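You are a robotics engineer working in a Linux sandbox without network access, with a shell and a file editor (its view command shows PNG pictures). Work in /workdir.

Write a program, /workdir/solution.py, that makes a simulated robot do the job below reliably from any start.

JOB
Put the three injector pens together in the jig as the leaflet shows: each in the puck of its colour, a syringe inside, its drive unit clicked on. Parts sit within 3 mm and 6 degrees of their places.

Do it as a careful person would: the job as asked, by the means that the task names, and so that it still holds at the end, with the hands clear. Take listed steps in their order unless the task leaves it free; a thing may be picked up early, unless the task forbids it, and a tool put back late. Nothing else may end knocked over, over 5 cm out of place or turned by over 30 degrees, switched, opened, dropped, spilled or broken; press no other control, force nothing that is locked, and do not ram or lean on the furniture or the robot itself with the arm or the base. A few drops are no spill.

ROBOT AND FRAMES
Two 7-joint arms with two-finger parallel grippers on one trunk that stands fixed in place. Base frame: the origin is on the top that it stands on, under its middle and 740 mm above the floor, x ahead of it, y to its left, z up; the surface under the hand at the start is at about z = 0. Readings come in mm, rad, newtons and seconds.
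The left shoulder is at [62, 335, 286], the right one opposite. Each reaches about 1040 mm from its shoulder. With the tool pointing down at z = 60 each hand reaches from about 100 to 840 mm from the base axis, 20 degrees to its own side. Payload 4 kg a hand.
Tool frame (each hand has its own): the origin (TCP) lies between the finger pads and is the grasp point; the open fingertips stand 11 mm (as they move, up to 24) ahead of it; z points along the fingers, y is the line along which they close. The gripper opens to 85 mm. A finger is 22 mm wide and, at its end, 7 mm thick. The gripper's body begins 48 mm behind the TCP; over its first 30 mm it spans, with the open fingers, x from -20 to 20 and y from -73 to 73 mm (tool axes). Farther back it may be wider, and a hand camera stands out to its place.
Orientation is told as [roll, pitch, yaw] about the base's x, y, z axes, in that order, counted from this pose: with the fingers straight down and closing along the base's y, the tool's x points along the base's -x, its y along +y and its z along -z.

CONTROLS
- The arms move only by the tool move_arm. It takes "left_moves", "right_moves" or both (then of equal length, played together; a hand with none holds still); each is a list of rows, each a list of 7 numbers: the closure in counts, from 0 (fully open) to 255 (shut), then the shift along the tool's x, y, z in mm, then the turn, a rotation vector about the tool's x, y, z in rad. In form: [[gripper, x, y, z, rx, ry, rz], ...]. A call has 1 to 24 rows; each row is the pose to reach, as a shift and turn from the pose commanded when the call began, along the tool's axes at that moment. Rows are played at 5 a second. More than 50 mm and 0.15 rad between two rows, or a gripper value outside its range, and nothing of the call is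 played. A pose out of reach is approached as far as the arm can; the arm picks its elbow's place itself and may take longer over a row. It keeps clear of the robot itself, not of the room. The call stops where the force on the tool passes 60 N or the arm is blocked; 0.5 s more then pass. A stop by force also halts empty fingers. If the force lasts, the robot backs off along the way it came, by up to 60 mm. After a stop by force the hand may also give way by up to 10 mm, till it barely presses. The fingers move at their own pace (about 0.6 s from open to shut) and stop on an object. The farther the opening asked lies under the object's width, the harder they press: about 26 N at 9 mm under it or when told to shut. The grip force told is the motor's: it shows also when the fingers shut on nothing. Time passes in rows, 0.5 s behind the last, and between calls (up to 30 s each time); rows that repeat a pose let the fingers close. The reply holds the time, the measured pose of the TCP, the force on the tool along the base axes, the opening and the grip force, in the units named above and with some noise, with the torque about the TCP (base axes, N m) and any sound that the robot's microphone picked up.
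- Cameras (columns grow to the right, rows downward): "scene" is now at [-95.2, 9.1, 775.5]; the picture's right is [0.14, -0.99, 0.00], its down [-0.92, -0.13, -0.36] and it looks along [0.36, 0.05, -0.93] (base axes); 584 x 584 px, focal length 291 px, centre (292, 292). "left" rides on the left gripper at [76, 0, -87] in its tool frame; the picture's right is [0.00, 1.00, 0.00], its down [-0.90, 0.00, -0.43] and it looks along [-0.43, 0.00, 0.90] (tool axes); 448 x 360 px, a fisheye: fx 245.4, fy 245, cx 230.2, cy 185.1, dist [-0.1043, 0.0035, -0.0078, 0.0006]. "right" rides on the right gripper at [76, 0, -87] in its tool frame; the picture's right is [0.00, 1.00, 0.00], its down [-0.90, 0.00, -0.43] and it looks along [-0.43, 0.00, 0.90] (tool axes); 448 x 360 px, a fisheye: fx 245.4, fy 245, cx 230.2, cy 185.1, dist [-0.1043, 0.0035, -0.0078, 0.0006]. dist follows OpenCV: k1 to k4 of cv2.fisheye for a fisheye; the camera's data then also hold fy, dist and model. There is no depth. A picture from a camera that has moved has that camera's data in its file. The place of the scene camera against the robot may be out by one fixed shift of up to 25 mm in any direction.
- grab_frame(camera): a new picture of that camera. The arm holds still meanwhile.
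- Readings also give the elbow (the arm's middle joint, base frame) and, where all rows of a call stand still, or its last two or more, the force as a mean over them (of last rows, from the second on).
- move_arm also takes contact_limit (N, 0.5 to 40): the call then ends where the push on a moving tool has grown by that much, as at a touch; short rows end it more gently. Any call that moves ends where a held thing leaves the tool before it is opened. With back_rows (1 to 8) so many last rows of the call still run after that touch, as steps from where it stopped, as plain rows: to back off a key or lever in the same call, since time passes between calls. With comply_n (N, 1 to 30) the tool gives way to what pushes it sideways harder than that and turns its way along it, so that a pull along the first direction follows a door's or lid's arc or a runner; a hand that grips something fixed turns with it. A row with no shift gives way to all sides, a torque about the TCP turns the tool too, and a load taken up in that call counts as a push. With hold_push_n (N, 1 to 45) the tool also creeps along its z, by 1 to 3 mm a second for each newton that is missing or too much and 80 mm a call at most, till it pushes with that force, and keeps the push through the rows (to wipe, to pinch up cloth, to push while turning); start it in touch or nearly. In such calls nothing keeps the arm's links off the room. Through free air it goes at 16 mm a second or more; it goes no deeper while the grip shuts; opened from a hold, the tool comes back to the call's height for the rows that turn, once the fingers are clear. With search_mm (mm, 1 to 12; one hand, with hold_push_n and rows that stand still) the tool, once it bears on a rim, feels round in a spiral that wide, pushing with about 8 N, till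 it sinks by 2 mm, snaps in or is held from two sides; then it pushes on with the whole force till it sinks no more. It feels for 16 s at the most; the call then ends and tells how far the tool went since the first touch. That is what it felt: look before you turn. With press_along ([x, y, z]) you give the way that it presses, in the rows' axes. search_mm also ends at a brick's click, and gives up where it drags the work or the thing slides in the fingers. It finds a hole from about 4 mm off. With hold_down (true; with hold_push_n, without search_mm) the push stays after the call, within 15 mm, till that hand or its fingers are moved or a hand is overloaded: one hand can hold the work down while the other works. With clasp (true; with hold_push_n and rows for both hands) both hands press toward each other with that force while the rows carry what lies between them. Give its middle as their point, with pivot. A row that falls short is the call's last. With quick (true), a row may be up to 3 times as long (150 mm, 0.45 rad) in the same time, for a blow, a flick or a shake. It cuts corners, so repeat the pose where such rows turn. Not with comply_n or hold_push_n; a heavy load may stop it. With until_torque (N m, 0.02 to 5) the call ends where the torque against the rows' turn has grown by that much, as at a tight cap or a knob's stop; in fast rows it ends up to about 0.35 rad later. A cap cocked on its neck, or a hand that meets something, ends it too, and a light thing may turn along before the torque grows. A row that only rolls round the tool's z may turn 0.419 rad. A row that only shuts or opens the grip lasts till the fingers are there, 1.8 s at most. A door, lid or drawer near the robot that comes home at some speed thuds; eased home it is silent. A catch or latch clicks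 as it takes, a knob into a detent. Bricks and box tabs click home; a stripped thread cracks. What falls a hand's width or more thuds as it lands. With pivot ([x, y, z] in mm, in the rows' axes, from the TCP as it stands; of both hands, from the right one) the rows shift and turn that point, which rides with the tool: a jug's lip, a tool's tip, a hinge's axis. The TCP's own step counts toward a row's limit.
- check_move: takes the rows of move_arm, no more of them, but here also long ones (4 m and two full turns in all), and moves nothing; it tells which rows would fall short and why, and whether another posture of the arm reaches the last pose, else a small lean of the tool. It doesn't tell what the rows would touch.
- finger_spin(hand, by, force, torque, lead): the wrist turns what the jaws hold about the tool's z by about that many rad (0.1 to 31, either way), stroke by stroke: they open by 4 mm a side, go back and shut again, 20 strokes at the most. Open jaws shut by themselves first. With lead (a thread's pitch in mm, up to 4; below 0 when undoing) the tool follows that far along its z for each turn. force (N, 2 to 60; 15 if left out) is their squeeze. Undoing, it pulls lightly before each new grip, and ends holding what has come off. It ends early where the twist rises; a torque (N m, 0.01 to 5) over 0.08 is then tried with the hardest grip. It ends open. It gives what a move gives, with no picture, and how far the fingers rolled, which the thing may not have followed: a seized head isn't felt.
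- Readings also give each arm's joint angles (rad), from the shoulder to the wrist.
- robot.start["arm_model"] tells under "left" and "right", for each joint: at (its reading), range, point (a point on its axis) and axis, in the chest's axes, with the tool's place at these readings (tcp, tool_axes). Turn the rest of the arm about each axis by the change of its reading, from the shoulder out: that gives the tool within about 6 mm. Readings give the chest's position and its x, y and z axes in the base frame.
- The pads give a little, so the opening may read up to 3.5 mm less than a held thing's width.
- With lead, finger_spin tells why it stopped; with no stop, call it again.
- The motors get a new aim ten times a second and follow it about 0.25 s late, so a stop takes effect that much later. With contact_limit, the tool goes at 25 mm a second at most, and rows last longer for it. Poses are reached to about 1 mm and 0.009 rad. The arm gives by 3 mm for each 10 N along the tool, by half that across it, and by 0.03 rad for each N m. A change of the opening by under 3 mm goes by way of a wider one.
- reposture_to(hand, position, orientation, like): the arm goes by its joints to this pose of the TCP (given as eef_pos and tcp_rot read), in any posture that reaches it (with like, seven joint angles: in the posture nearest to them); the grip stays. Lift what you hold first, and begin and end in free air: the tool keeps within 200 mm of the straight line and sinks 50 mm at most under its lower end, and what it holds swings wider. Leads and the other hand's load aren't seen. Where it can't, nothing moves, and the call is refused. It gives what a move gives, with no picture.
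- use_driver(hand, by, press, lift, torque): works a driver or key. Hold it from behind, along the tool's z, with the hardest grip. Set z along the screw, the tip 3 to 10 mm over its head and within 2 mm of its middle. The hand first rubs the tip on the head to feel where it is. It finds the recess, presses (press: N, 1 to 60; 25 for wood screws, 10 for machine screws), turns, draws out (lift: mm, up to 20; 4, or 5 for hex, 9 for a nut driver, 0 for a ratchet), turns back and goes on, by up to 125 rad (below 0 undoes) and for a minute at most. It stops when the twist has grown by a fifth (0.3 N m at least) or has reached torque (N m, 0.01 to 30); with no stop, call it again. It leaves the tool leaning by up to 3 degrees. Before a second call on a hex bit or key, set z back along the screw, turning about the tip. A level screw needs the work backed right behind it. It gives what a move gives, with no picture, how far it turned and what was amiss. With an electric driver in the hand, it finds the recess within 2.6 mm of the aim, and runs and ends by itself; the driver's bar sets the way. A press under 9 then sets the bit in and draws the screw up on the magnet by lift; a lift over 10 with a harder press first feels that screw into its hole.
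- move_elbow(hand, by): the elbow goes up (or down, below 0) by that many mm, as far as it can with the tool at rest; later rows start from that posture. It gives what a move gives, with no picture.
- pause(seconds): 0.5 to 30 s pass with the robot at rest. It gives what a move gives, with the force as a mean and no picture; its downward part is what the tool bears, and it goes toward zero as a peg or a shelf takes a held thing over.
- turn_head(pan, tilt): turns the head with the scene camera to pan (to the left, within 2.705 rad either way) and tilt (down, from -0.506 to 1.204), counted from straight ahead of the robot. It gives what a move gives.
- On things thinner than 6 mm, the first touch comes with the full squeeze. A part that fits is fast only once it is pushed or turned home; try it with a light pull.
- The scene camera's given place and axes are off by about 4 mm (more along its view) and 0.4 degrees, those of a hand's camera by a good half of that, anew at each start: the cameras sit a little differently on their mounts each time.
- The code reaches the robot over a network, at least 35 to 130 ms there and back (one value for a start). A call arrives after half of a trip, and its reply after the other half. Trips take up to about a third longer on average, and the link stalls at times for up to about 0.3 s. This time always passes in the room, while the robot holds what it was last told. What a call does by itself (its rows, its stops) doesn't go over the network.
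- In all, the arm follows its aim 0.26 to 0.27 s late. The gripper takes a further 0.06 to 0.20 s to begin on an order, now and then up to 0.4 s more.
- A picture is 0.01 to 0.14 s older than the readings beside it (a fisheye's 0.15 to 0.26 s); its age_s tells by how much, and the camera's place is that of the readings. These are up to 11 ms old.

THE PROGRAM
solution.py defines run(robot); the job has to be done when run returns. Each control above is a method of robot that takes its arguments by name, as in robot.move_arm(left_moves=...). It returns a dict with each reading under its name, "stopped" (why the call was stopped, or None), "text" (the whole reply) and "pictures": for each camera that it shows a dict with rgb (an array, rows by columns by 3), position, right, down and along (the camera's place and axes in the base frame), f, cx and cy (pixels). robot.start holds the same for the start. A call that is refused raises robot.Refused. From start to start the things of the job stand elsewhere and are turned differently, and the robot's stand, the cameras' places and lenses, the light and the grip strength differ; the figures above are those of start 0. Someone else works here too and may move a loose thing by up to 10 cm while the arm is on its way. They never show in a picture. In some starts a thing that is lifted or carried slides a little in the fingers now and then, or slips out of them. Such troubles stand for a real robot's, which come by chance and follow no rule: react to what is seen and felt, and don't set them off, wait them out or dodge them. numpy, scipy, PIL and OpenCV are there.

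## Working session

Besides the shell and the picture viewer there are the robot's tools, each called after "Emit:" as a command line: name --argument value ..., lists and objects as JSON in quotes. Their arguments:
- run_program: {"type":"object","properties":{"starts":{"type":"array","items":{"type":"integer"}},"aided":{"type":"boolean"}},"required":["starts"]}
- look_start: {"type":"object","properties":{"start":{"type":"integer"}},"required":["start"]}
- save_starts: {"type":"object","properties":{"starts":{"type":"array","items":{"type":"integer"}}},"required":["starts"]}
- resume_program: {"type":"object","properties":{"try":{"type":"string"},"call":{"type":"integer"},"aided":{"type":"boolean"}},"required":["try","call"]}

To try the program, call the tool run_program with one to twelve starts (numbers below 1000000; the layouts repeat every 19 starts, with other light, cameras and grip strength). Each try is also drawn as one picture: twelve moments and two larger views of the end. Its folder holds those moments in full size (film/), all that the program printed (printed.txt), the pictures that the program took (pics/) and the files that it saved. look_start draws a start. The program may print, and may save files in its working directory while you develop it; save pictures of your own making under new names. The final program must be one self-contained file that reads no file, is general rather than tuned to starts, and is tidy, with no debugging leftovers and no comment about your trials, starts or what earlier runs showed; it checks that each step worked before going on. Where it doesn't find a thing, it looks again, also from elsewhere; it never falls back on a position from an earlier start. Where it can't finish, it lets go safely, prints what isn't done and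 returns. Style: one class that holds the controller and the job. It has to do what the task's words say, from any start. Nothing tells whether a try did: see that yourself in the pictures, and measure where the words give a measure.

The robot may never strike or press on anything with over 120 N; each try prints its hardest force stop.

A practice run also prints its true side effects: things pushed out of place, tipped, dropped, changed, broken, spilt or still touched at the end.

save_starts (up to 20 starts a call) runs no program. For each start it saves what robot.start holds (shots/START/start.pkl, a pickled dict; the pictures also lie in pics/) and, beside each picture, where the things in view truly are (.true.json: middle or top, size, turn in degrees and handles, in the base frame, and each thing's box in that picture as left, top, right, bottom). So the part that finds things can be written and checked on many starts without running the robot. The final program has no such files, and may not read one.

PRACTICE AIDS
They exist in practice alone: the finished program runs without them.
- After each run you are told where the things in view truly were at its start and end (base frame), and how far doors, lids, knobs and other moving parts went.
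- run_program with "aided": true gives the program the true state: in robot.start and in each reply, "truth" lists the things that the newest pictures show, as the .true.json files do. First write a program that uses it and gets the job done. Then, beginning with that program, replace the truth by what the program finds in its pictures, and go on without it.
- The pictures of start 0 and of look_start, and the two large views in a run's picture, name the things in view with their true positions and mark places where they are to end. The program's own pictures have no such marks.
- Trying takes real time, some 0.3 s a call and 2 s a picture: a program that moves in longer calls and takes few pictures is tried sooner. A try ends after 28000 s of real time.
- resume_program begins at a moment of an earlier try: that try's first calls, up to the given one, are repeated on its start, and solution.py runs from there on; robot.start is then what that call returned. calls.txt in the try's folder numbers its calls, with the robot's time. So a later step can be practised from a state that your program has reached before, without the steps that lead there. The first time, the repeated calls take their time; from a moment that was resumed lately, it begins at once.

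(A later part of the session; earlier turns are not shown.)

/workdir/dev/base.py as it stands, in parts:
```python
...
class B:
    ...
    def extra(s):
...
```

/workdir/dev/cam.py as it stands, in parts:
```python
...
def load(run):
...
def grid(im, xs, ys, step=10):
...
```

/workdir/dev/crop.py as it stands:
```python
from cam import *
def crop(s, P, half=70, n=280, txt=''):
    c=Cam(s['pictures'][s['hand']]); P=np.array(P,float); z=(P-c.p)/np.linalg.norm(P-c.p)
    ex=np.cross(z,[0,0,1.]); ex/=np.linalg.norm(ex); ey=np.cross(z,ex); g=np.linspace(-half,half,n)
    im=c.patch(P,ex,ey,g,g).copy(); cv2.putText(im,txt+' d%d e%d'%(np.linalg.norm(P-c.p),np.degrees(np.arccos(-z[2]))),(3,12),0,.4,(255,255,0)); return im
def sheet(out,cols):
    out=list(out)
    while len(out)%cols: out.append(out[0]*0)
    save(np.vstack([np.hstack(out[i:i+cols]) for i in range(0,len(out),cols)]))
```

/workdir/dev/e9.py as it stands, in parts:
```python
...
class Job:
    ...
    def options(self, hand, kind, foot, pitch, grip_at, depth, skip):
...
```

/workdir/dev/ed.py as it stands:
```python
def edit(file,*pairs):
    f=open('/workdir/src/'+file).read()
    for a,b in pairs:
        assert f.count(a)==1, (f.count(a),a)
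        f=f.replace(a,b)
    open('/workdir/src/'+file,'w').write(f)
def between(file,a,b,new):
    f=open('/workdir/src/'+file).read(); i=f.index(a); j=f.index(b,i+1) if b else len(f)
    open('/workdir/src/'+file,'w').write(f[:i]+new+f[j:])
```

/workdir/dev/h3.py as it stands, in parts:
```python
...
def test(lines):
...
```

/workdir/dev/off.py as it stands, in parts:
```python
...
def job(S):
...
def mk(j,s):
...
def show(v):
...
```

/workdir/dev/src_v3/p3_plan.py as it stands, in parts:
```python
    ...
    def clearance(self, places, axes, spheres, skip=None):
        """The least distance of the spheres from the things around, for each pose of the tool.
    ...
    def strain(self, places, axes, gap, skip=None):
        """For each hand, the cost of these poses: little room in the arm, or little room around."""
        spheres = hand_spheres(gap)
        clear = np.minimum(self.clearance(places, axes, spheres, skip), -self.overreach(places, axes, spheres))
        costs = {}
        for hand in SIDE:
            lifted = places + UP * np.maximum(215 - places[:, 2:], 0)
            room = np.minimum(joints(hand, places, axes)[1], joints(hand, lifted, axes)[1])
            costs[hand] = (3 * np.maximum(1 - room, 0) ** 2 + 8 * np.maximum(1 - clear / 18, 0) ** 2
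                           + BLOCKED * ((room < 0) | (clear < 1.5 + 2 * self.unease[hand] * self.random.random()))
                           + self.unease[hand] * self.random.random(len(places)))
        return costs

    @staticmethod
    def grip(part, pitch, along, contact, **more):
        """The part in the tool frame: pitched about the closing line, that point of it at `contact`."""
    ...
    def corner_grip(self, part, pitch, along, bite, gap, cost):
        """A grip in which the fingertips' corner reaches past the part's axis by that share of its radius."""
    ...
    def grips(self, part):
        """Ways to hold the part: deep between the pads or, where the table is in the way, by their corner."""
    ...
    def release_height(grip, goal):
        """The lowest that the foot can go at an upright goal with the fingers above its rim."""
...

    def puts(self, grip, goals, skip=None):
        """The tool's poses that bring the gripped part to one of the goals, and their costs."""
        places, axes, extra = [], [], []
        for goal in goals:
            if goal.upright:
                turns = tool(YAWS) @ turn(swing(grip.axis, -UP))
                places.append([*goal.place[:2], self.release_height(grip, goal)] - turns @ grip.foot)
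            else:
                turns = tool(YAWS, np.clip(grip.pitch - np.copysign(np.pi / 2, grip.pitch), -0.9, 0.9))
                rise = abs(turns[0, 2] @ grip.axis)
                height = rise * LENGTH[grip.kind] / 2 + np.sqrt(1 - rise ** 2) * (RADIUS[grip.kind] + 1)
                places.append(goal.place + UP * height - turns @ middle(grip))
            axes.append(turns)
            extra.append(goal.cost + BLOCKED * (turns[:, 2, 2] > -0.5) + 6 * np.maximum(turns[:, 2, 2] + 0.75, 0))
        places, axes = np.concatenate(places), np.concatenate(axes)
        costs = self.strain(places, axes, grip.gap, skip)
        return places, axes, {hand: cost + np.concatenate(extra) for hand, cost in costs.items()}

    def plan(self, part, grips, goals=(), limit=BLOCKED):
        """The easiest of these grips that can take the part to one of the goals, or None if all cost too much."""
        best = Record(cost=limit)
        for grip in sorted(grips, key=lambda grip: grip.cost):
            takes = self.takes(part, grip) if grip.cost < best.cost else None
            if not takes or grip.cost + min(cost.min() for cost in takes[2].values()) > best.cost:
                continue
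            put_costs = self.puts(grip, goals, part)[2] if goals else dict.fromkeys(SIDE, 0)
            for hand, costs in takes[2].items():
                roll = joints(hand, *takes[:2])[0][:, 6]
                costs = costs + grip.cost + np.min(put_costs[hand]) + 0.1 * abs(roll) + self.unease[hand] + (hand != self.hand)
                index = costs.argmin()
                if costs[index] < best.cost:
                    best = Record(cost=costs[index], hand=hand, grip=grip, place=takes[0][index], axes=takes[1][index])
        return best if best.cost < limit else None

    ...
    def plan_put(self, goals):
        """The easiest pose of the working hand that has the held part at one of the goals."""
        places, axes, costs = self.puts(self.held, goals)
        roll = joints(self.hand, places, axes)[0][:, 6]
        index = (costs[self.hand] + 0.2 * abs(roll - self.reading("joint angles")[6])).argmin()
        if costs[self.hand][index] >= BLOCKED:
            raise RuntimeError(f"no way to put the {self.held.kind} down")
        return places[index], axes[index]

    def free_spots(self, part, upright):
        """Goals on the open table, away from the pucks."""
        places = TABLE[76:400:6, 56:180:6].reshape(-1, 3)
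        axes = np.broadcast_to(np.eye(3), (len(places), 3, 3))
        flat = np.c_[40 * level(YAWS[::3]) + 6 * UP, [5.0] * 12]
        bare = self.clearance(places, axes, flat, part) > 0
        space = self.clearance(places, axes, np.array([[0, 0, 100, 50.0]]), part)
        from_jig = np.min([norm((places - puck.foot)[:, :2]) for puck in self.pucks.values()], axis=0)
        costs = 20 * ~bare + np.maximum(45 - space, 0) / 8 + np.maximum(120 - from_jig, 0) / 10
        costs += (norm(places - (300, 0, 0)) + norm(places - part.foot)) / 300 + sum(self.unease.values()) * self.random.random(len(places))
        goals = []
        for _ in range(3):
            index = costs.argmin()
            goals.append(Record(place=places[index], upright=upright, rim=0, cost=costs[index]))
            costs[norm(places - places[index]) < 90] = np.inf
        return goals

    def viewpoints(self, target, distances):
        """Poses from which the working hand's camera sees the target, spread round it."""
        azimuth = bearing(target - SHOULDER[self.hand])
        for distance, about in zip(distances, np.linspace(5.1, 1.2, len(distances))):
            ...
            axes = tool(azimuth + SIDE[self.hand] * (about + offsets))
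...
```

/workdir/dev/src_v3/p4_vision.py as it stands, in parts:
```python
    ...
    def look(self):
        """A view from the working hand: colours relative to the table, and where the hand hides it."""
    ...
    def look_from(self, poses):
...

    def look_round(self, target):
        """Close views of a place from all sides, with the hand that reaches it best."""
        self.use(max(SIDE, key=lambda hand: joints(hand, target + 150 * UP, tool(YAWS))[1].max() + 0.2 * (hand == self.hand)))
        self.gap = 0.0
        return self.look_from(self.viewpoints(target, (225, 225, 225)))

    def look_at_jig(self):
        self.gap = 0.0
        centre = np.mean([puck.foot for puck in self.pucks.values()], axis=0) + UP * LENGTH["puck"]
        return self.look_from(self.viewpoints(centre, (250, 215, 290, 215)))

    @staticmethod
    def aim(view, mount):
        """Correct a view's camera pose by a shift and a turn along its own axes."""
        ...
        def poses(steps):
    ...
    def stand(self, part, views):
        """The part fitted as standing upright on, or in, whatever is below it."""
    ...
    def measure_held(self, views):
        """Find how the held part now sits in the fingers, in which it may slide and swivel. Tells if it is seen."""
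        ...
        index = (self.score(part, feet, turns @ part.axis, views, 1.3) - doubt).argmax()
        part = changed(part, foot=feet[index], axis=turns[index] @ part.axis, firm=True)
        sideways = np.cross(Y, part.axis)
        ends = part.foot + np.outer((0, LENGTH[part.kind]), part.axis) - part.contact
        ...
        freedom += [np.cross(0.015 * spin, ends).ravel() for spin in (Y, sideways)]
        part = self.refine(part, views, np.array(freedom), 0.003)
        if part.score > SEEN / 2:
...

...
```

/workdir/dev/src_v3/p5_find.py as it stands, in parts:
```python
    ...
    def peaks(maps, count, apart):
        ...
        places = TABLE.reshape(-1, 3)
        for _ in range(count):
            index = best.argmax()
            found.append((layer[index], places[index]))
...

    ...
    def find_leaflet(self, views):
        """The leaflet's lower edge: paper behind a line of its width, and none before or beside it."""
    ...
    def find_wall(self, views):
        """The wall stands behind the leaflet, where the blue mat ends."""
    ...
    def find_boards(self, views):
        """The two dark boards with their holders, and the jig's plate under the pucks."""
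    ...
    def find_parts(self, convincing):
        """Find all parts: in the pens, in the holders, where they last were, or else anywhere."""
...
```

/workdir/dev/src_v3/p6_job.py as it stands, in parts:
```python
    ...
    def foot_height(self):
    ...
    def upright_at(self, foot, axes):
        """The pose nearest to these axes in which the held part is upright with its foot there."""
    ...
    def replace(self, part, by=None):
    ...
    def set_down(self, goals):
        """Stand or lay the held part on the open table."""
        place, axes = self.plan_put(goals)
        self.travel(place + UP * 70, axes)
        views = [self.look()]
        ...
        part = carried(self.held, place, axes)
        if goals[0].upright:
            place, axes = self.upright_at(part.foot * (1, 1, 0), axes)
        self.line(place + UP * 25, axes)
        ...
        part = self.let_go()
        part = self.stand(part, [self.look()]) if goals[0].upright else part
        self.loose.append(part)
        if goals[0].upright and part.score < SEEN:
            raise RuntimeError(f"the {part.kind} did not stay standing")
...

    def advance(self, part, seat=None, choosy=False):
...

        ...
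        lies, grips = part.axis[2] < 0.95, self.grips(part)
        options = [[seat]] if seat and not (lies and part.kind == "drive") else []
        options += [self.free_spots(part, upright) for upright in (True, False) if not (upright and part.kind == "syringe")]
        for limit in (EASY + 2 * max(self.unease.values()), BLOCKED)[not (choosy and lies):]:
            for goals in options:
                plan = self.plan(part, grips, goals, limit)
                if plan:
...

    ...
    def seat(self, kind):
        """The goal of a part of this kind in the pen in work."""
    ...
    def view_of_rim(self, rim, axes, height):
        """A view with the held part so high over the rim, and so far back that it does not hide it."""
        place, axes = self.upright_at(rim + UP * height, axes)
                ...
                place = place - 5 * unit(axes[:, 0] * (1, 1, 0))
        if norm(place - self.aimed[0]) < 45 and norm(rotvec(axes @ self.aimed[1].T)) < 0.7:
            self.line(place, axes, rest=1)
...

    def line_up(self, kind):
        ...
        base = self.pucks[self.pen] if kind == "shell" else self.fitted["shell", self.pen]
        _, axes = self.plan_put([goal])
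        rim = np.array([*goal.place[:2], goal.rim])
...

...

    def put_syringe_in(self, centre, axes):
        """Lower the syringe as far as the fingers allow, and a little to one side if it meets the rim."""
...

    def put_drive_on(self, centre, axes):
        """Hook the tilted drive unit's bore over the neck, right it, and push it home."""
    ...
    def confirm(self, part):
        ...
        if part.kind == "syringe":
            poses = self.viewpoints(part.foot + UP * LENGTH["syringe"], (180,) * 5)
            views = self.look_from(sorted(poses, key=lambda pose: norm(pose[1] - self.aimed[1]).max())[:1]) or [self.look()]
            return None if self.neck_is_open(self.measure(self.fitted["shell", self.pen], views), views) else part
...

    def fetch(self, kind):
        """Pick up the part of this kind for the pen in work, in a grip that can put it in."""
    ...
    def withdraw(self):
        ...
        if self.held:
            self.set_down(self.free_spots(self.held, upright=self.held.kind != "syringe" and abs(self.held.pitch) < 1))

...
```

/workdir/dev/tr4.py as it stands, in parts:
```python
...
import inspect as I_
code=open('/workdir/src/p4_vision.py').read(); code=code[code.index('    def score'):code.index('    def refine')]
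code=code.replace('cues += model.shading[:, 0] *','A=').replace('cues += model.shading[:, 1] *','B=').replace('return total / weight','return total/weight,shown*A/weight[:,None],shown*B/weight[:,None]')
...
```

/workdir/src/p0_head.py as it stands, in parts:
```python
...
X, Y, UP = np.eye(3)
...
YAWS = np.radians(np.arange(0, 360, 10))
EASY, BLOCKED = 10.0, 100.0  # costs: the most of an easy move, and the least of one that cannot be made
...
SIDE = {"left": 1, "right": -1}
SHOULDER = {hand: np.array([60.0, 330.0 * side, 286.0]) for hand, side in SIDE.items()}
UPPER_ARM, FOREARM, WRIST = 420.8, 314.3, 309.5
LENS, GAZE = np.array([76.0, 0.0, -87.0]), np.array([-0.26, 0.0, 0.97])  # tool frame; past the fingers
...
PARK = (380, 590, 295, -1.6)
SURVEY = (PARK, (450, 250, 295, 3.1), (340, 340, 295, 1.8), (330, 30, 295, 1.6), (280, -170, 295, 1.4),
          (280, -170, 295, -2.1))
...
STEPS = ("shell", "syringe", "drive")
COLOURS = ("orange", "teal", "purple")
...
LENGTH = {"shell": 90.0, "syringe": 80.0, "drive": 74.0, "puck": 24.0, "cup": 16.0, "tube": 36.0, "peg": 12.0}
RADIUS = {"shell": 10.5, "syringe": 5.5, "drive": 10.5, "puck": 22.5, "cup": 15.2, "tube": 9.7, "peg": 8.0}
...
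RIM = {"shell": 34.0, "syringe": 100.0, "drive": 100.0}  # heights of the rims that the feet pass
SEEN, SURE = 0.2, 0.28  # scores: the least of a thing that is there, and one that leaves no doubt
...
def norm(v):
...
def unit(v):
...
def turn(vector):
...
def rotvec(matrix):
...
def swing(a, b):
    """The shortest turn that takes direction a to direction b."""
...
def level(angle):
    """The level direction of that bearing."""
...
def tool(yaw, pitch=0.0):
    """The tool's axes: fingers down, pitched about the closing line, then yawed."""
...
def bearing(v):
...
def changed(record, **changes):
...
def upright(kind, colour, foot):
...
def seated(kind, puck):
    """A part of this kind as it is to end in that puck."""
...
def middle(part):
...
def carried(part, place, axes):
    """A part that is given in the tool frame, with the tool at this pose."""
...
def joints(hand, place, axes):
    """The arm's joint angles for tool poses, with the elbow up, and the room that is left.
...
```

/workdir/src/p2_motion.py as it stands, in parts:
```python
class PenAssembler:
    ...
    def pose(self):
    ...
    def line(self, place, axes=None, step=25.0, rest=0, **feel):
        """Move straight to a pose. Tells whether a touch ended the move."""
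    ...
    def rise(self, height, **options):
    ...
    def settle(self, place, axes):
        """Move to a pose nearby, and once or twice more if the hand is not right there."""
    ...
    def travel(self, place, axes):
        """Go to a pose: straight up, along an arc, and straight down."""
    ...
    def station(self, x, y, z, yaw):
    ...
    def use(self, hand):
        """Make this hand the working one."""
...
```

```bash
cd /workdir; python - <<'P'
import sys; sys.path.insert(0,'dev')
from ed import *
edit('p3_plan.py',
('''        """For each hand, the cost of these poses: little room in the arm, or little room around."""''','''        """For each hand, the cost of these poses: little room in the arm or around it, or a failure close by."""'''),
('''        costs = {}
        for hand in SIDE:
            lifted''','''        failures = sum(norm(places - WRIST * axes[..., 2] - wrist) < 40 for wrist in self.shunned)
        costs = {}
        for hand in SIDE:
            lifted'''),
('''            costs[hand] = (3 * np.maximum(1 - room, 0) ** 2 + 8 * np.maximum(1 - clear / 18, 0) ** 2
''','''            costs[hand] = (3 * np.maximum(1 - room, 0) ** 2 + 8 * np.maximum(1 - clear / 18, 0) ** 2 + 6 * failures
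'''),
('''        """The easiest pose of the working hand that has the held part at one of the goals."""''','''        """The easiest pose of the working hand that has the held part at one of the goals, and that goal."""'''),
('''        return places[index], axes[index]

    def free''','''        return places[index], axes[index], goals[index // len(YAWS)]

    def free'''),
('''    def free_spots(self, part, upright):
        """Goals on the open table, away from the pucks."""''','''    def free_spots(self, part, upright, count=4):
        """Goals on the open table, away from the pucks."""'''),
('for _ in range(3):\n            index = costs.argmin()','for _ in range(count):\n            index = costs.argmin()'),
)
between('p3_plan.py','    def viewpoints',None,'''    def viewpoints(self, hand, target, distances):
        """Poses from which that hand's camera sees the target, spread round it, each with its cost."""
        azimuth, found = bearing(target - SHOULDER[hand]), []
        offsets, extras, pitches = (grid.ravel() for grid in np.meshgrid(np.linspace(-0.6, 0.6, 7), (0, 40, 80), (0, 0.3, -0.3)))
        for distance, about in zip(distances, np.linspace(5.1, 1.2, len(distances))):
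            axes = tool(azimuth + SIDE[hand] * (about + offsets), pitches)
            places = target - axes @ LENS - (axes @ GAZE) * (distance + extras[:, None])
            costs = self.strain(places, axes, 0.0)[hand] + abs(offsets) + extras / 30 + 8 * abs(pitches)
            if costs.min() < BLOCKED:
                found.append(Record(pose=(places[costs.argmin()], axes[costs.argmin()]), cost=costs.min()))
        return found
''')
between('p4_vision.py','    def look_round','    @staticmethod\n    def aim','''    def look_round(self, target):
        """Close views of a place from all sides, with the hand that reaches it best."""
        stops = {hand: self.viewpoints(hand, target, (225, 225, 225)) for hand in SIDE}
        self.use(min(SIDE, key=lambda hand: sum(stop.cost - 20 for stop in stops[hand]) + 2 * (hand != self.hand)))
        self.gap = 0.0
        return self.look_from(stop.pose for stop in stops[self.hand]) or [self.look()]

    def look_at_jig(self):
        self.gap = 0.0
        centre = np.mean([puck.foot for puck in self.pucks.values()], axis=0) + UP * LENGTH["puck"]
        return self.look_from(stop.pose for stop in self.viewpoints(self.hand, centre, (250, 215, 290, 215)))

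''')
edit('p4_vision.py',
('''        part = changed(part, foot=feet[index], axis=turns[index] @ part.axis, firm=True)
''','''        steady = part.firm and norm(feet[index] - part.foot) < 3.5
        part = part if steady else changed(part, foot=feet[index], axis=turns[index] @ part.axis, firm=True)
'''),
('np.array(freedom), 0.003)','np.array(freedom), 0.012 if steady else 0.003)'))
edit('p6_job.py',
('''        place, axes = self.plan_put(goals)
        self.travel''','''        place, axes, goal = self.plan_put(goals)
        self.travel'''),
('''        if goals[0].upright:
            place''','''        if goal.upright:
            place'''),
('''        part = self.stand(part, [self.look()]) if goals[0].upright else part
        self.loose.append(part)
        if goals[0].upright and''','''        part = self.stand(part, [self.look()]) if goal.upright else part
        self.loose.append(part)
        if goal.upright and'''),
('''        options = [[seat]] if seat and not (lies and part.kind == "drive") else []
        options += [self.free_spots(part, upright) for upright in (True, False) if not (upright and part.kind == "syringe")]
''','''        options = [(grips, self.free_spots(part, upright)) for upright in (True, False)[part.kind == "syringe":]]
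        if seat and (part.kind == "syringe" or not lies):
            # The camera cannot tell how a part swivels in the fingers if it sees it square from the side.
            options.insert(0, ([grip for grip in grips if grip.pitch > -0.6], [seat]))
'''),
('''            for goals in options:
                plan = self.plan(part, grips, goals, limit)''','''            for grips, goals in options:
                plan = self.plan(part, grips, goals, limit)'''),
('        _, axes = self.plan_put([goal])','        axes = self.plan_put([goal])[1]'),
('''            poses = self.viewpoints(part.foot + UP * LENGTH["syringe"], (180,) * 5)
''','''            poses = [stop.pose for stop in self.viewpoints(self.hand, part.foot + UP * LENGTH["syringe"], (180,) * 5)]
'''),
('''            self.set_down(self.free_spots(self.held, upright=self.held.kind != "syringe" and abs(self.held.pitch) < 1))''',
'''            goals = [changed(goal, cost=goal.cost + EASY) for goal in self.free_spots(self.held, upright=False, count=8)]
            self.set_down(goals + (self.free_spots(self.held, upright=True) if self.held.kind != "syringe" else []))'''),
)
between('p6_job.py','        """A view with the held part so high','        if norm(place - self.aimed[0]) < 45','''        """A view with the held part so high over the rim, and just so far aside that it does not hide it."""
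        place, axes = self.upright_at(rim + UP * height, axes)
        shifts = np.reshape(np.arange(0, 80, 8)[:, None, None] * level(YAWS[::3]), (-1, 3))
        spheres = self.spheres()
        rays, around = unit((rim - place - shifts) @ axes - LENS), spheres[:, :3] - LENS
        hidden = (norm(np.cross(rays[:, None], around)) < spheres[:, 3] + 0.06 * norm(around)) & (spheres[:, 2] > -90)
        costs = self.strain(place + shifts, np.array([axes] * len(shifts)), self.held.width)[self.hand]
        place = place + shifts[(costs + EASY * hidden.any(1) + norm(shifts) / 10 + abs(shifts @ axes[:, 1]) / 20).argmin()]
''')
between('p6_job.py','    def put_syringe_in','    def put_drive_on','''    def feed(self, centre, axes, height, depth, sway):
        """Lower the held part from that height toward that depth, and that far to one side if it meets something."""
        for offset in (0 * X, Y, -Y, X, -X):
            spot = centre + sway * axes @ offset * (1, 1, 0)
            self.settle(*self.upright_at(spot + UP * height, axes))
            self.line(*self.upright_at(spot + UP * depth, axes), step=5, contact_limit=2.5)
            if self.foot_height() < depth + 5:
                return True
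            height = min(self.foot_height() + 5, RIM[self.held.kind] + 5)
            self.rise(5)
        return False

    def put_syringe_in(self, centre, axes):
        """Dip the syringe's cap into the neck, and lower it as far as the fingers allow.

        It swivels aside at a touch too light to be felt, so a picture has to show that the cap is inside.
        """
        dipped, straight = RIM["syringe"] - 15, self.held
        if not self.feed(centre, axes, RIM["syringe"] + 5, dipped, 1.8):
            return False
        self.held = changed(straight, firm=False)
        if not self.measure_held([self.look()]) or norm((carried(self.held, *self.pose()).foot - centre)[:2]) > 6.5:
            return False
        self.held = straight
        return self.feed(centre, axes, dipped, self.release_height(straight, self.seat("syringe")), 1.0)

''')
P
./build.sh; python - <<'P'
import sys; sys.path.insert(0,'/workdir/dev')
import os; os.chdir('/workdir')
from h3 import *
test(None)
P
```

```text
1477 /tmp/final.py
[ 0.1  0.4 -0.6 -0.3 -0.2 -0.1 -0.7 -0.1 -0.4 -0.2 -0.5  0.5  0.1 -0.   0.1  0.  -0.5]
[ 0.8  1.  -0.2 -0.2 -0.4 -0.7 -0.1  0.1 -0.2  0.3 -0.3 -0.   0.5  0.1  0.3 -0.6  0.3]
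mean [-0.1  0.   0.1  4.1] sd [0.3 0.4 0.4 0.4]
```

```bash
cd /workdir; python - <<'P'
import sys; sys.path.insert(0,'dev')
from ed import *
edit('p3_plan.py',
('''                places.append([*goal.place[:2], self.release_height(grip, goal)] - turns @ grip.foot)
''','''                height = self.release_height(grip, goal)
                places.append([*goal.place[:2], height] - turns @ grip.foot)
'''),
('''            extra.append(goal.cost + BLOCKED * (turns[:, 2, 2] > -0.5) + 6 * np.maximum(turns[:, 2, 2] + 0.75, 0))
''','''            unfit = (turns[:, 2, 2] > -0.5) | (height > goal.place[2] + 48)
            extra.append(goal.cost + BLOCKED * unfit + 6 * np.maximum(turns[:, 2, 2] + 0.75, 0))
'''))
P
cat > dev/w1.py <<'P'
"""planner exercise with a teleporting robot"""
import sys; sys.path.insert(0,'dev')
from off import *
def world(run):
    S=load(run); j=job(S); V=[mk(j,s) for s in S[:20] if 'survey' in s['tag']]
    j.find_leaflet(V); j.find_wall(V); j.find_boards(V); j.views=V; j.find_parts(lambda p:p.score>SURE)
    j.views=[]; j.robot=None; j.state={k:v for k,v in j.state.items() if k!='pictures'}; return j
class T(PenAssembler):
    def play(s,poses,rest=0,**k):
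        P=np.array([p for p,a in poses]); A=np.array([a for p,a in poses]); q,room=joints(s.hand,P,A)
        d=norm(np.diff(np.vstack([s.aimed[0],P]),axis=0)).max(); r=max(norm(rotvec(a@b.T)) for a,b in zip(A,[s.aimed[1],*A[:-1]]))
        assert d<45 and r<0.14,(d,r)
        s.last=(len(P),room.min(),P[:,2].max()); s.aimed=poses[-1]; s.state[s.hand+'_joint angles']=q[-1]
    def use(s,hand):
        s.hand=hand; s.aimed=s.station(*PARK); s.state[hand+'_joint angles']=joints(hand,*s.aimed)[0]
if __name__=='__main__':
  rng=np.random.default_rng(int(sys.argv[1]))
  for run in sys.argv[2:]:
    f=f'/tmp/w_{run}.pkl'
    if not os.path.exists(f): pickle.dump(vars(world(run)),open(f,'wb'))
    j=T.__new__(T); vars(j).update(pickle.load(open(f,'rb'))); j.shunned=[]
    print(run,j.leaflet.foot,j.wall,j.slabs[0][0])
    for hand in SIDE:
        j.use(hand); j.gap=0; o=[]
        for st in (*SURVEY[1:],PARK): j.travel(*j.station(*st)); o.append('%d/%.1f/%d'%j.last)
        print(*o)
    j.pen='teal'
    for n in range(8):
        while True:
            part=Record(kind='syringe',colour=None,foot=np.array([rng.uniform(120,420),rng.uniform(-400,400),5]),axis=unit(level(rng.uniform(0,6.3))+0.04*UP),holder=None)
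            if j.clearance(part.foot[None],np.eye(3)[None],np.c_[np.outer(np.linspace(0,80,5),part.axis),[4]*5])[0]>0: break
        t=time.time(); G=[g for g in j.grips(part) if g.pitch>-0.6]; p=j.plan(part,G,[j.seat('syringe')]); o=[show(part)]
        try:
            st={h:j.viewpoints(h,middle(part),(225,)*3) for h in SIDE}; h=min(SIDE,key=lambda h:sum(x.cost-20 for x in st[h])); j.use(h); j.gap=0
            for x in st[h]: j.travel(*x.pose); o.append('%d/%.1f/%d'%j.last)
            if p:
                if p.hand!=h: j.use(p.hand)
                o.append('| %s %.1f p%d'%(p.hand[0],p.cost,np.degrees(p.grip.pitch))); j.travel(p.place+60*UP,p.axes); o.append('%d/%.1f/%d'%j.last)
                j.held=p.grip; g=j.seat('syringe'); ax=j.plan_put([g])[1]; j.look=lambda:0; j.view_of_rim(np.r_[g.place[:2],100],ax,68); o.append('%d/%.1f/%d'%j.last); o.append((carried(j.held,*j.aimed).foot-g.place)[:2].round())
        except RuntimeError as e: o.append(str(e))
        j.held=None; print(*o,'%.1fs'%(time.time()-t))
P
python dev/w1.py 0 022_start13 022_start5 022_start14
```

```text
022_start13 [375.  -87.5   0. ] 572.5 [221.2 -99.   10. ]
16/1.0/295 14/0.2/295 13/0.2/295 8/1.0/295 27/0.8/295 24/0.8/295
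16/1.0/295 14/0.2/295 13/0.2/295 8/1.0/295 27/0.8/295 24/0.8/295
<sy [440.5 253.4   6.6] ax(1.00 0.02 0.04)> 16/1.0/290 25/1.1/142 25/1.1/142 1.0s
<sy [134.2 279.9   6.6] ax(-0.96 -0.27 0.04)> 31/1.1/292 29/0.9/144 19/0.9/144 0.8s
<sy [321.5  57.3   6.6] ax(-0.37 0.93 0.04)> 24/0.9/291 25/1.1/142 25/1.1/142 1.1s
<sy [302.6 296.1   6.6] ax(0.92 -0.39 0.04)> 15/0.6/290 26/0.6/144 26/0.6/144 | l 4.7 p52 25/0.6/145 30/0.3/224 [32. 55.] 0.9s
<sy [229.1 315.6   6.6] ax(0.93 0.36 0.04)> 32/0.3/292 20/0.3/142 20/0.5/142 | l 2.2 p42 19/1.1/291 33/0.7/228 [28. 48.] 0.7s
<sy [ 182.7 -267.8    6.6] ax(-0.95 0.30 0.04)> 30/1.1/292 27/0.2/144 27/0.2/142 1.6s
<sy [153.2 383.5   6.6] ax(-0.67 0.74 0.04)> 11/0.1/288 17/0.1/204 17/0.1/205 | l 9.2 p42 36/0.1/204 48/0.2/240 [28. 48.] 2.9s
<sy [212.1 363.4   6.6] ax(-1.00 -0.01 0.04)> 13/0.0/289 20/0.1/169 20/0.0/169 1.1s
022_start5 [387.5   0.    0. ] 575.0 [219.2   0.1  10. ]
16/1.0/295 14/0.2/295 13/0.2/295 8/1.0/295 27/0.8/295 24/0.8/295
16/1.0/295 14/0.2/295 13/0.2/295 8/1.0/295 27/0.8/295 24/0.8/295
<sy [278.7 -15.4   6.6] ax(0.24 -0.97 0.04)> 25/1.0/292 25/1.1/142 25/1.1/142 1.1s
<sy [ 394.8 -347.7    6.6] ax(-0.12 -0.99 0.04)> 14/1.0/289 25/1.1/142 25/1.1/142 | r 4.6 p42 41/1.1/144 44/0.5/228 [-55.  32.] 0.9s
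<sy [438.  378.    6.6] ax(0.99 0.09 0.04)> 13/1.1/288 25/1.1/142 25/1.1/142 1.0s
<sy [417.8 375.    6.6] ax(0.97 -0.25 0.04)> 13/1.0/288 25/1.1/142 25/1.1/142 0.9s
<sy [195.8 353.1   6.6] ax(0.78 -0.63 0.04)> 34/0.8/293 29/0.8/144 19/0.4/144 0.6s
<sy [371.   23.7   6.6] ax(0.11 0.99 0.04)> 22/0.9/291 25/1.1/142 25/1.1/142 0.7s
<sy [356.3 378.6   6.6] ax(-0.11 0.99 0.04)> 13/0.9/289 25/0.9/142 25/0.9/142 | l 3.6 p42 40/1.0/145 43/0.5/228 [-55. -32.] 0.6s
<sy [318.2 -62.    6.6] ax(0.91 -0.41 0.04)> 25/0.9/292 25/1.1/142 25/1.1/142 0.8s
022_start14 [ 500. -120.    0.] 722.5 [368.5 -50.6  10. ]
16/1.0/295 14/0.2/295 13/0.2/295 8/1.0/295 27/0.8/295 26/0.8/295
16/1.0/295 14/0.2/295 13/0.2/295 8/1.0/295 27/0.8/295 26/0.8/295
<sy [102.3 159.    6.6] ax(-0.75 -0.67 0.04)> 32/0.5/292 25/0.5/142 25/0.5/142 0.9s
<sy [168.3 179.4   6.6] ax(0.99 0.10 0.04)> 32/0.6/292 25/0.6/142 25/0.8/142 0.9s
<sy [176.3 289.4   6.6] ax(0.91 0.41 0.04)> 33/1.1/292 26/0.8/144 20/0.8/144 | l 7.3 p42 19/1.0/291 30/1.1/240 [-32. -55.] 1.1s
<sy [262.5 -63.6   6.6] ax(0.98 -0.20 0.04)> 26/1.1/292 25/1.1/142 25/1.1/142 | l 3.8 p52 35/1.1/145 24/0.4/224 [ 32. -55.] 1.0s
<sy [ 290.6 -153.     6.6] ax(0.05 1.00 0.04)> 29/1.1/292 25/1.1/142 25/1.1/142 | r 4.1 p42 34/1.1/293 22/0.7/228 [-32.  55.] 0.9s
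<sy [ 414.7 -191.1    6.6] ax(0.71 0.71 0.04)> 18/1.0/291 25/1.1/142 25/1.1/142 1.1s
<sy [168.9  55.2   6.6] ax(-0.94 -0.34 0.04)> 28/0.9/292 25/0.9/142 25/1.0/142 1.5s
<sy [280.5 338.7   6.6] ax(0.96 0.27 0.04)> 14/0.3/290 26/0.3/144 26/0.3/144 | l 2.8 p42 30/0.3/145 23/0.5/228 [-56.   0.] 0.7s
```

```bash
cd /workdir; python - <<'P'
import sys; sys.path.insert(0,'dev')
from ed import *
between('p3_plan.py','    def puts(','    def plan(self','''    def puts(self, grip, goals, skip=None):
        """The tool's poses that bring the gripped part to one of the goals, and their costs."""
        places, axes, extra = [], [], []
        for goal in goals:
            cost = goal.cost
            if goal.upright:
                turns = tool(YAWS) @ turn(swing(grip.axis, -UP))
                height = self.release_height(grip, goal)
                places.append([*goal.place[:2], height] - turns @ grip.foot)
            else:
                turns = tool(YAWS, np.clip(grip.pitch - np.copysign(np.pi / 2, grip.pitch), -0.9, 0.9))
                rise = abs(turns[0, 2] @ grip.axis)
                height = rise * LENGTH[grip.kind] / 2 + np.sqrt(1 - rise ** 2) * (RADIUS[grip.kind] + 1)
                places.append(goal.place + UP * height - turns @ middle(grip))
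                cost = cost + np.interp(bearing(turns @ grip.axis), YAWS, goal.retake, period=2 * np.pi)
            axes.append(turns)
            unfit = (turns[:, 2, 2] > -0.5) | (height > goal.place[2] + 48)
            extra.append(cost + BLOCKED * unfit + 6 * np.maximum(turns[:, 2, 2] + 0.75, 0))
        places, axes = np.concatenate(places), np.concatenate(axes)
        costs = self.strain(places, axes, grip.gap, skip)
        return places, axes, {hand: cost + np.concatenate(extra) for hand, cost in costs.items()}

    def retake(self, part, place):
        """For each bearing in which the part could lie there, the cost of gripping it so as to set it upright."""
        grip = self.corner_grip(part, 0.8, 56, 0.6, 2 * RADIUS[part.kind] + 14, 0)
        axes = tool(YAWS + np.pi, grip.pitch - np.pi / 2)
        costs = self.strain(place + UP * (RADIUS[part.kind] + 1) - axes @ middle(grip), axes, grip.gap, part)
        return np.minimum(np.min(list(costs.values()), axis=0), EASY)

''')
edit('p3_plan.py',
('goals.append(Record(place=places[index], upright=upright, rim=0, cost=costs[index]))','goals.append(Record(place=places[index], upright=upright, rim=0, cost=costs[index], retake=self.retake(part, places[index])))'))
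P
cat > dev/w2.py <<'P'
from w1 import *
import collections
rng=np.random.default_rng(int(sys.argv[1])); kind=sys.argv[2]; C=collections.Counter()
class U(T):
    def inspect(s,p): return p
    def pick(s,part,plan):
        s.use(plan.hand); s.gap=plan.grip.gap; s.travel(plan.place+60*UP,plan.axes); s.held=plan.grip; s.replace(part); s.o.append('%s%.0f(p%d)'%(plan.hand[0],plan.cost,np.degrees(plan.grip.pitch)))
    def rake(s,part,plan): s.o.append('rake'); return s.replace(part,changed(part,foot=part.foot+plan.shift))
    def set_down(s,goals):
        place,axes,goal=s.plan_put(goals); s.travel(place+70*UP,axes); p=carried(s.held,place,axes); s.held=None
        if goal.upright: p=upright(p.kind,p.colour,p.foot*(1,1,0)); s.o.append('stand')
        else: ax=unit(unit(p.axis*(1,1,0))+0.04*UP*(p.kind=='syringe')); p=Record(kind=p.kind,colour=p.colour,foot=middle(p)*(1,1,0)+UP*(RADIUS[p.kind]+(1 if p.kind=='syringe' else 0))-ax*LENGTH[p.kind]/2,axis=ax,holder=None); s.o.append('lay')
        s.loose.append(p); return p
for run in sys.argv[3:]:
    f=f'/tmp/w_{run}.pkl'
    if not os.path.exists(f): pickle.dump(vars(world(run)),open(f,'wb'))
    for n in range(10):
        j=U.__new__(U); vars(j).update(pickle.load(open(f,'rb'))); j.shunned=[]; j.pen='teal'; j.o=[]; j.use('left'); j.look=lambda:0
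        k=STEPS.index(kind); j.loose=[p for p in j.loose if STEPS.index(p.kind)>k or p.kind==kind and p.colour=='purple']
        j.fitted={(s,c):seated(s,j.pucks[c]) for s in STEPS[:k+1] for c in COLOURS if s!=kind or c=='orange'}
        while True:
            part=Record(kind=kind,colour=None if k==1 else 'teal',foot=np.array([rng.uniform(120,420),rng.uniform(-400,400),RADIUS[kind]-.5*(k==1)]),axis=unit(level(rng.uniform(0,6.3))+0.04*UP*(k==1)),holder=None)
            if j.clearance(part.foot[None],np.eye(3)[None],np.c_[np.outer(np.linspace(0,80,9),part.axis),[RADIUS[kind]-1]*9])[0]>0: break
        j.loose.append(part); t=time.time()
        try:
            j.fetch(kind); g=j.seat(kind); ax=j.plan_put([g])[1]; j.view_of_rim(np.r_[g.place[:2],g.rim],ax,68); C['ok']+=1
        except RuntimeError as e: j.o.append('FAIL '+str(e)); C['fail']+=1
        print(run[-2:],show(part),*j.o,'%.0fs'%(time.time()-t))
print(C)
P
cd /workdir; PYTHONPATH=dev python dev/w2.py 0 syringe 022_start13 022_start5 022_start14
```

```text
Traceback (most recent call last):
  File "/workdir/dev/w2.py", line 1, in <module>
    from w1 import *
  File "/workdir/dev/w1.py", line 3, in <module>
    from off import *
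  File "/workdir/dev/off.py", line 2, in <module>
    from crop import *
  File "/workdir/dev/crop.py", line 1, in <module>
    from cam import *
  File "/workdir/dev/cam.py", line 1, in <module>
    import numpy as np, cv2, pickle, glob
ModuleNotFoundError: No module named 'cv2'
```

```bash
cd /workdir; python dev/w2.py 0 syringe 022_start13 022_start5 022_start14
```

```text
13 <sy [440.5 253.4   6.6] ax(1.00 0.02 0.04)> r3(p110) lay l3(p42) 4s
13 <sy [134.2 279.9   6.6] ax(-0.96 -0.27 0.04)> l8(p-130) lay l2(p42) 3s
13 <sy [321.5  57.3   6.6] ax(-0.37 0.93 0.04)> r4(p90) lay l3(p42) 3s
13 <sy [302.6 296.1   6.6] ax(0.92 -0.39 0.04)> l4(p52) 1s
13 <sy [229.1 315.6   6.6] ax(0.93 0.36 0.04)> l2(p42) 0s
13 <sy [ 182.7 -267.8    6.6] ax(-0.95 0.30 0.04)> l9(p-110) lay l2(p42) 4s
13 <sy [153.2 383.5   6.6] ax(-0.67 0.74 0.04)> l9(p42) 1s
13 <sy [212.1 363.4   6.6] ax(-1.00 -0.01 0.04)> l2(p-130) lay l2(p42) 2s
13 <sy [ 394.8 -347.7    6.6] ax(-0.12 -0.99 0.04)> rake r5(p52) lay r3(p52) lay l13(p52) 13s
13 <sy [438.  378.    6.6] ax(0.99 0.09 0.04)> l5(p90) lay l2(p42) 2s
t5 <sy [417.8 375.    6.6] ax(0.97 -0.25 0.04)> l4(p70) lay l4(p42) 3s
t5 <sy [195.8 353.1   6.6] ax(0.78 -0.63 0.04)> r6(p-52) lay r5(p42) 5s
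t5 <sy [371.   23.7   6.6] ax(0.11 0.99 0.04)> r15(p70) lay r4(p42) 5s
t5 <sy [356.3 378.6   6.6] ax(-0.11 0.99 0.04)> l4(p42) 1s
t5 <sy [318.2 -62.    6.6] ax(0.91 -0.41 0.04)> rake l8(p90) lay r5(p42) 6s
t5 <sy [353.2  87.1   6.6] ax(-0.24 0.97 0.04)> r4(p70) lay r4(p42) 4s
t5 <sy [280.5 338.7   6.6] ax(0.96 0.27 0.04)> l9(p52) lay l4(p42) 3s
t5 <sy [ 430.  -328.2    6.6] ax(0.67 -0.74 0.04)> l3(p110) lay r5(p42) 4s
t5 <sy [101.6 -78.6   6.6] ax(-0.91 0.42 0.04)> l4(p-90) lay l5(p42) FAIL no free way for the arm 4s
t5 <sy [361.9  41.6   6.6] ax(-0.56 0.83 0.04)> r6(p42) 1s
14 <sy [ 434.8 -110.7    6.6] ax(0.41 0.91 0.04)> l5(p52) 1s
14 <sy [201.8 312.8   6.6] ax(-0.92 -0.38 0.04)> l4(p-130) lay l3(p42) 2s
14 <sy [ 297.6 -434.4    6.6] ax(0.15 -0.99 0.04)> r4(p42) 1s
14 <sy [189.6 175.7   6.6] ax(0.33 0.94 0.04)> l10(p42) 2s
14 <sy [140.7 -40.    6.6] ax(-0.02 -1.00 0.04)> l9(p52) 1s
14 <sy [210.  -74.1   6.6] ax(0.92 0.39 0.04)> l2(p70) lay l2(p42) 2s
14 <sy [377.5 361.    6.6] ax(0.69 0.72 0.04)> l2(p42) 0s
14 <sy [ 169.6 -372.7    6.6] ax(0.69 -0.72 0.04)> r4(p42) 1s
14 <sy [ 312.9 -184.5    6.6] ax(-0.23 -0.97 0.04)> r14(p42) 3s
14 <sy [268.5 -32.6   6.6] ax(0.26 -0.96 0.04)> l9(p52) 1s
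Counter({'ok': 29, 'fail': 1})
```

```bash
cd /workdir; (python dev/w2.py 1 shell 022_start13 022_start5 022_start8 > /tmp/o1 &  python dev/w2.py 2 drive 022_start13 022_start2 022_start11 > /tmp/o2; wait); cat /tmp/o1 /tmp/o2 | sed -E 's/ax\(//; s/ +/ /g' | cut -c1-150
```

```text
13 <tsh [301.2 395.8 10.5] 0.62 0.79 0.00)> l2(p52) lay l2(p52) lay l2(p52) lay l2(p52) lay l2(p52) lay l2(p52) lay FAIL no grip found that puts the s
13 <tsh [325.6 -86.8 10.5] -0.95 -0.32 0.00)> l5(p-52) stand l1(p-14) 4s
13 <tsh [203.9 273.2 10.5] -0.33 0.94 0.00)> r4(p110) lay r2(p110) lay r2(p110) lay r2(p110) lay r2(p110) lay r2(p110) lay FAIL no grip found that put
13 <tsh [365.1 167.9 10.5] -0.96 -0.26 0.00)> r9(p-52) stand l1(p0) 5s
13 <tsh [ 322.5 -229.6 10.5] 0.55 -0.84 0.00)> l4(p90) lay l2(p52) lay l7(p42) stand l0(p0) 19s
13 <tsh [334. 308.8 10.5] -0.99 0.17 0.00)> l2(p-110) lay l8(p42) stand l0(p0) 12s
13 <tsh [ 175.2 -430.3 10.5] -0.60 -0.80 0.00)> r7(p42) stand l1(p0) 4s
13 <tsh [326.8 312.5 10.5] -0.20 0.98 0.00)> l2(p-130) lay l2(p52) lay l8(p42) stand l0(p0) 20s
13 <tsh [344.4 270.1 10.5] -0.52 -0.85 0.00)> l2(p-130) lay l8(p42) stand l0(p0) 11s
13 <tsh [150.8 -58.9 10.5] -0.41 0.91 0.00)> l5(p-110) lay l8(p42) stand l0(p0) 10s
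t5 <tsh [118.7 137. 10.5] -0.74 0.68 0.00)> r8(p110) lay l8(p42) stand l0(p0) 12s
t5 <tsh [296.6 141.6 10.5] -0.91 0.41 0.00)> r6(p110) lay l8(p42) stand l0(p0) 9s
t5 <tsh [ 370. -345.2 10.5] -0.09 -1.00 0.00)> r8(p42) stand r0(p0) 6s
t5 <tsh [257.9 421.1 10.5] -0.23 0.97 0.00)> l8(p42) stand l0(p0) 5s
t5 <tsh [ 376.4 -344.1 10.5] -0.33 0.94 0.00)> r3(p-110) lay l10(p-52) stand r2(p-14) 12s
t5 <tsh [342.6 158.7 10.5] -0.80 -0.61 0.00)> l8(p70) lay l7(p42) stand l0(p0) 9s
t5 <tsh [ 334.3 -285.8 10.5] 0.96 -0.28 0.00)> l2(p110) lay l3(p110) lay l3(p110) lay l2(p110) lay l2(p110) lay l3(p110) lay FAIL no grip found that p
t5 <tsh [324.7 -50.4 10.5] 0.97 -0.25 0.00)> l16(p-70) lay l5(p52) stand l2(p-29) 9s
t5 <tsh [418.1 357.4 10.5] 0.99 0.14 0.00)> l5(p70) lay l2(p52) lay l7(p42) stand l0(p0) 18s
t5 <tsh [ 204.5 -366.8 10.5] -0.04 -1.00 0.00)> l3(p110) lay l2(p110) lay l2(p110) lay l2(p110) lay l2(p110) lay l2(p110) lay FAIL no grip found that 
t8 <tsh [141.1 -58.3 10.5] -0.98 0.22 0.00)> l3(p-110) lay r6(p42) stand r0(p0) 5s
t8 <tsh [135.5 -52.6 10.5] -0.54 0.84 0.00)> l3(p-110) lay r6(p42) stand r0(p0) 5s
t8 <tsh [287.2 393.9 10.5] -0.59 0.81 0.00)> l7(p52) lay l2(p52) lay l5(p52) stand l0(p0) 9s
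t8 <tsh [161.2 24. 10.5] -0.93 -0.36 0.00)> r5(p-90) lay l6(p52) stand l0(p0) 5s
t8 <tsh [ 95.1 -108.6 10.5] -0.93 -0.38 0.00)> l3(p-110) lay r6(p42) stand r0(p0) 5s
t8 <tsh [365.6 95.8 10.5] -0.86 -0.52 0.00)> l6(p-70) lay l7(p42) stand l0(p0) 7s
t8 <tsh [ 150.2 -314.5 10.5] 0.24 0.97 0.00)> rake r8(p42) stand r0(p0) 8s
t8 <tsh [206.3 387.8 10.5] 1.00 0.02 0.00)> l2(p52) lay l2(p52) lay l2(p52) lay l2(p52) lay l2(p52) lay l2(p52) lay FAIL no grip found that puts the s
t8 <tsh [ 221. -213.3 10.5] 0.46 -0.89 0.00)> rake l3(p70) lay l5(p52) stand l0(p0) 12s
t8 <tsh [ 134. -203.9 10.5] -1.00 0.03 0.00)> l4(p-90) lay r6(p42) stand r0(p0) 11s
Counter({'ok': 25, 'fail': 5})
13 <tdr [338.9 79.8 10.5] 0.59 0.81 0.00)> l5(p70) lay l9(p-52) stand l1(p-14) 13s
13 <tdr [295.2 340. 10.5] -0.40 -0.92 0.00)> l2(p-130) lay l2(p52) lay l2(p52) lay l9(p-52) stand l1(p-14) 24s
13 <tdr [279.7 276.5 10.5] 0.17 -0.98 0.00)> r7(p52) stand r2(p-29) 5s
13 <tdr [179. 345.8 10.5] -0.98 0.17 0.00)> l3(p-130) lay l2(p-130) lay l10(p-52) stand l1(p-14) 17s
13 <tdr [223.8 289.3 10.5] -0.75 -0.66 0.00)> r7(p-52) stand r2(p-29) 4s
13 <tdr [356.1 -36.3 10.5] -0.34 -0.94 0.00)> l10(p-42) stand l0(p0) 4s
13 <tdr [276.2 286.6 10.5] 0.52 -0.85 0.00)> r4(p52) stand r2(p-29) 3s
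13 <tdr [204.8 358.4 10.5] -0.83 -0.56 0.00)> l2(p-130) lay l9(p-52) stand l1(p-14) 11s
13 <tdr [ 172.7 -415.9 10.5] 0.51 -0.86 0.00)> r7(p42) stand r1(p-14) 4s
13 <tdr [112.9 -37.2 10.5] -1.00 0.06 0.00)> l9(p-90) lay l9(p-42) stand l0(p0) 13s
t2 <tdr [277.2 408.4 10.5] 0.14 0.99 0.00)> l2(p52) lay l2(p52) lay l7(p42) stand l0(p0) 16s
t2 <tdr [217.3 305.7 10.5] 0.23 -0.97 0.00)> r9(p-52) stand r2(p-14) 4s
t2 <tdr [ 160.8 -160.4 10.5] 1.00 0.06 0.00)> l4(p-52) stand l0(p0) 3s
t2 <tdr [399. -9.8 10.5] -0.42 0.91 0.00)> r9(p-52) stand l1(p0) 7s
t2 <tdr [109.9 -60.9 10.5] -0.67 0.74 0.00)> l2(p-110) lay r7(p52) stand r0(p0) 8s
t2 <tdr [170.8 -12.6 10.5] -0.33 0.94 0.00)> r8(p52) stand r0(p0) 5s
t2 <tdr [157.7 -67.1 10.5] -0.48 -0.88 0.00)> l3(p70) lay l7(p42) stand l0(p0) 9s
t2 <tdr [401.5 258.1 10.5] 0.28 -0.96 0.00)> r7(p-52) stand r1(p-14) 3s
t2 <tdr [ 119.3 -221.8 10.5] -0.72 -0.70 0.00)> l2(p-110) lay r7(p52) stand r0(p0) 7s
t2 <tdr [248.6 -77.4 10.5] 0.35 -0.94 0.00)> r10(p-130) lay l9(p42) stand l0(p0) 8s
11 <tdr [212.8 356.6 10.5] -0.78 -0.62 0.00)> l4(p-130) lay l10(p-52) stand l1(p-14) 8s
11 <tdr [ 438.1 -389.3 10.5] 0.75 -0.66 0.00)> l5(p130) lay l3(p130) lay l3(p130) lay l3(p130) lay l3(p130) lay l3(p130) lay FAIL no grip found that p
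11 <tdr [ 313.7 -145.8 10.5] 0.79 0.62 0.00)> l5(p110) lay r7(p42) stand r0(p0) 8s
11 <tdr [ 401.8 -312.7 10.5] 0.98 -0.19 0.00)> rake r5(p70) lay r2(p52) lay r2(p52) lay r2(p52) lay r6(p42) stand FAIL no grip found that puts the dri
11 <tdr [ 132.5 -103.3 10.5] -0.90 -0.43 0.00)> l4(p110) lay r7(p42) stand r0(p0) 8s
11 <tdr [ 196.9 -379.7 10.5] 0.49 -0.87 0.00)> r7(p42) stand r0(p0) 2s
11 <tdr [ 418.4 -424.6 10.5] 0.26 -0.97 0.00)> r3(p52) lay r9(p-52) stand r1(p-14) 10s
11 <tdr [ 332.5 -401.5 10.5] -0.30 -0.95 0.00)> l3(p130) lay l3(p130) lay l3(p130) lay l3(p130) lay l3(p130) lay l3(p130) lay FAIL no grip found that 
11 <tdr [351.9 128. 10.5] -0.21 0.98 0.00)> r4(p90) lay l7(p42) stand l0(p0) 5s
11 <tdr [405.5 397.6 10.5] 0.48 0.88 0.00)> l2(p52) lay l9(p-52) stand l1(p0) 8s
Counter({'ok': 27, 'fail': 3})
```

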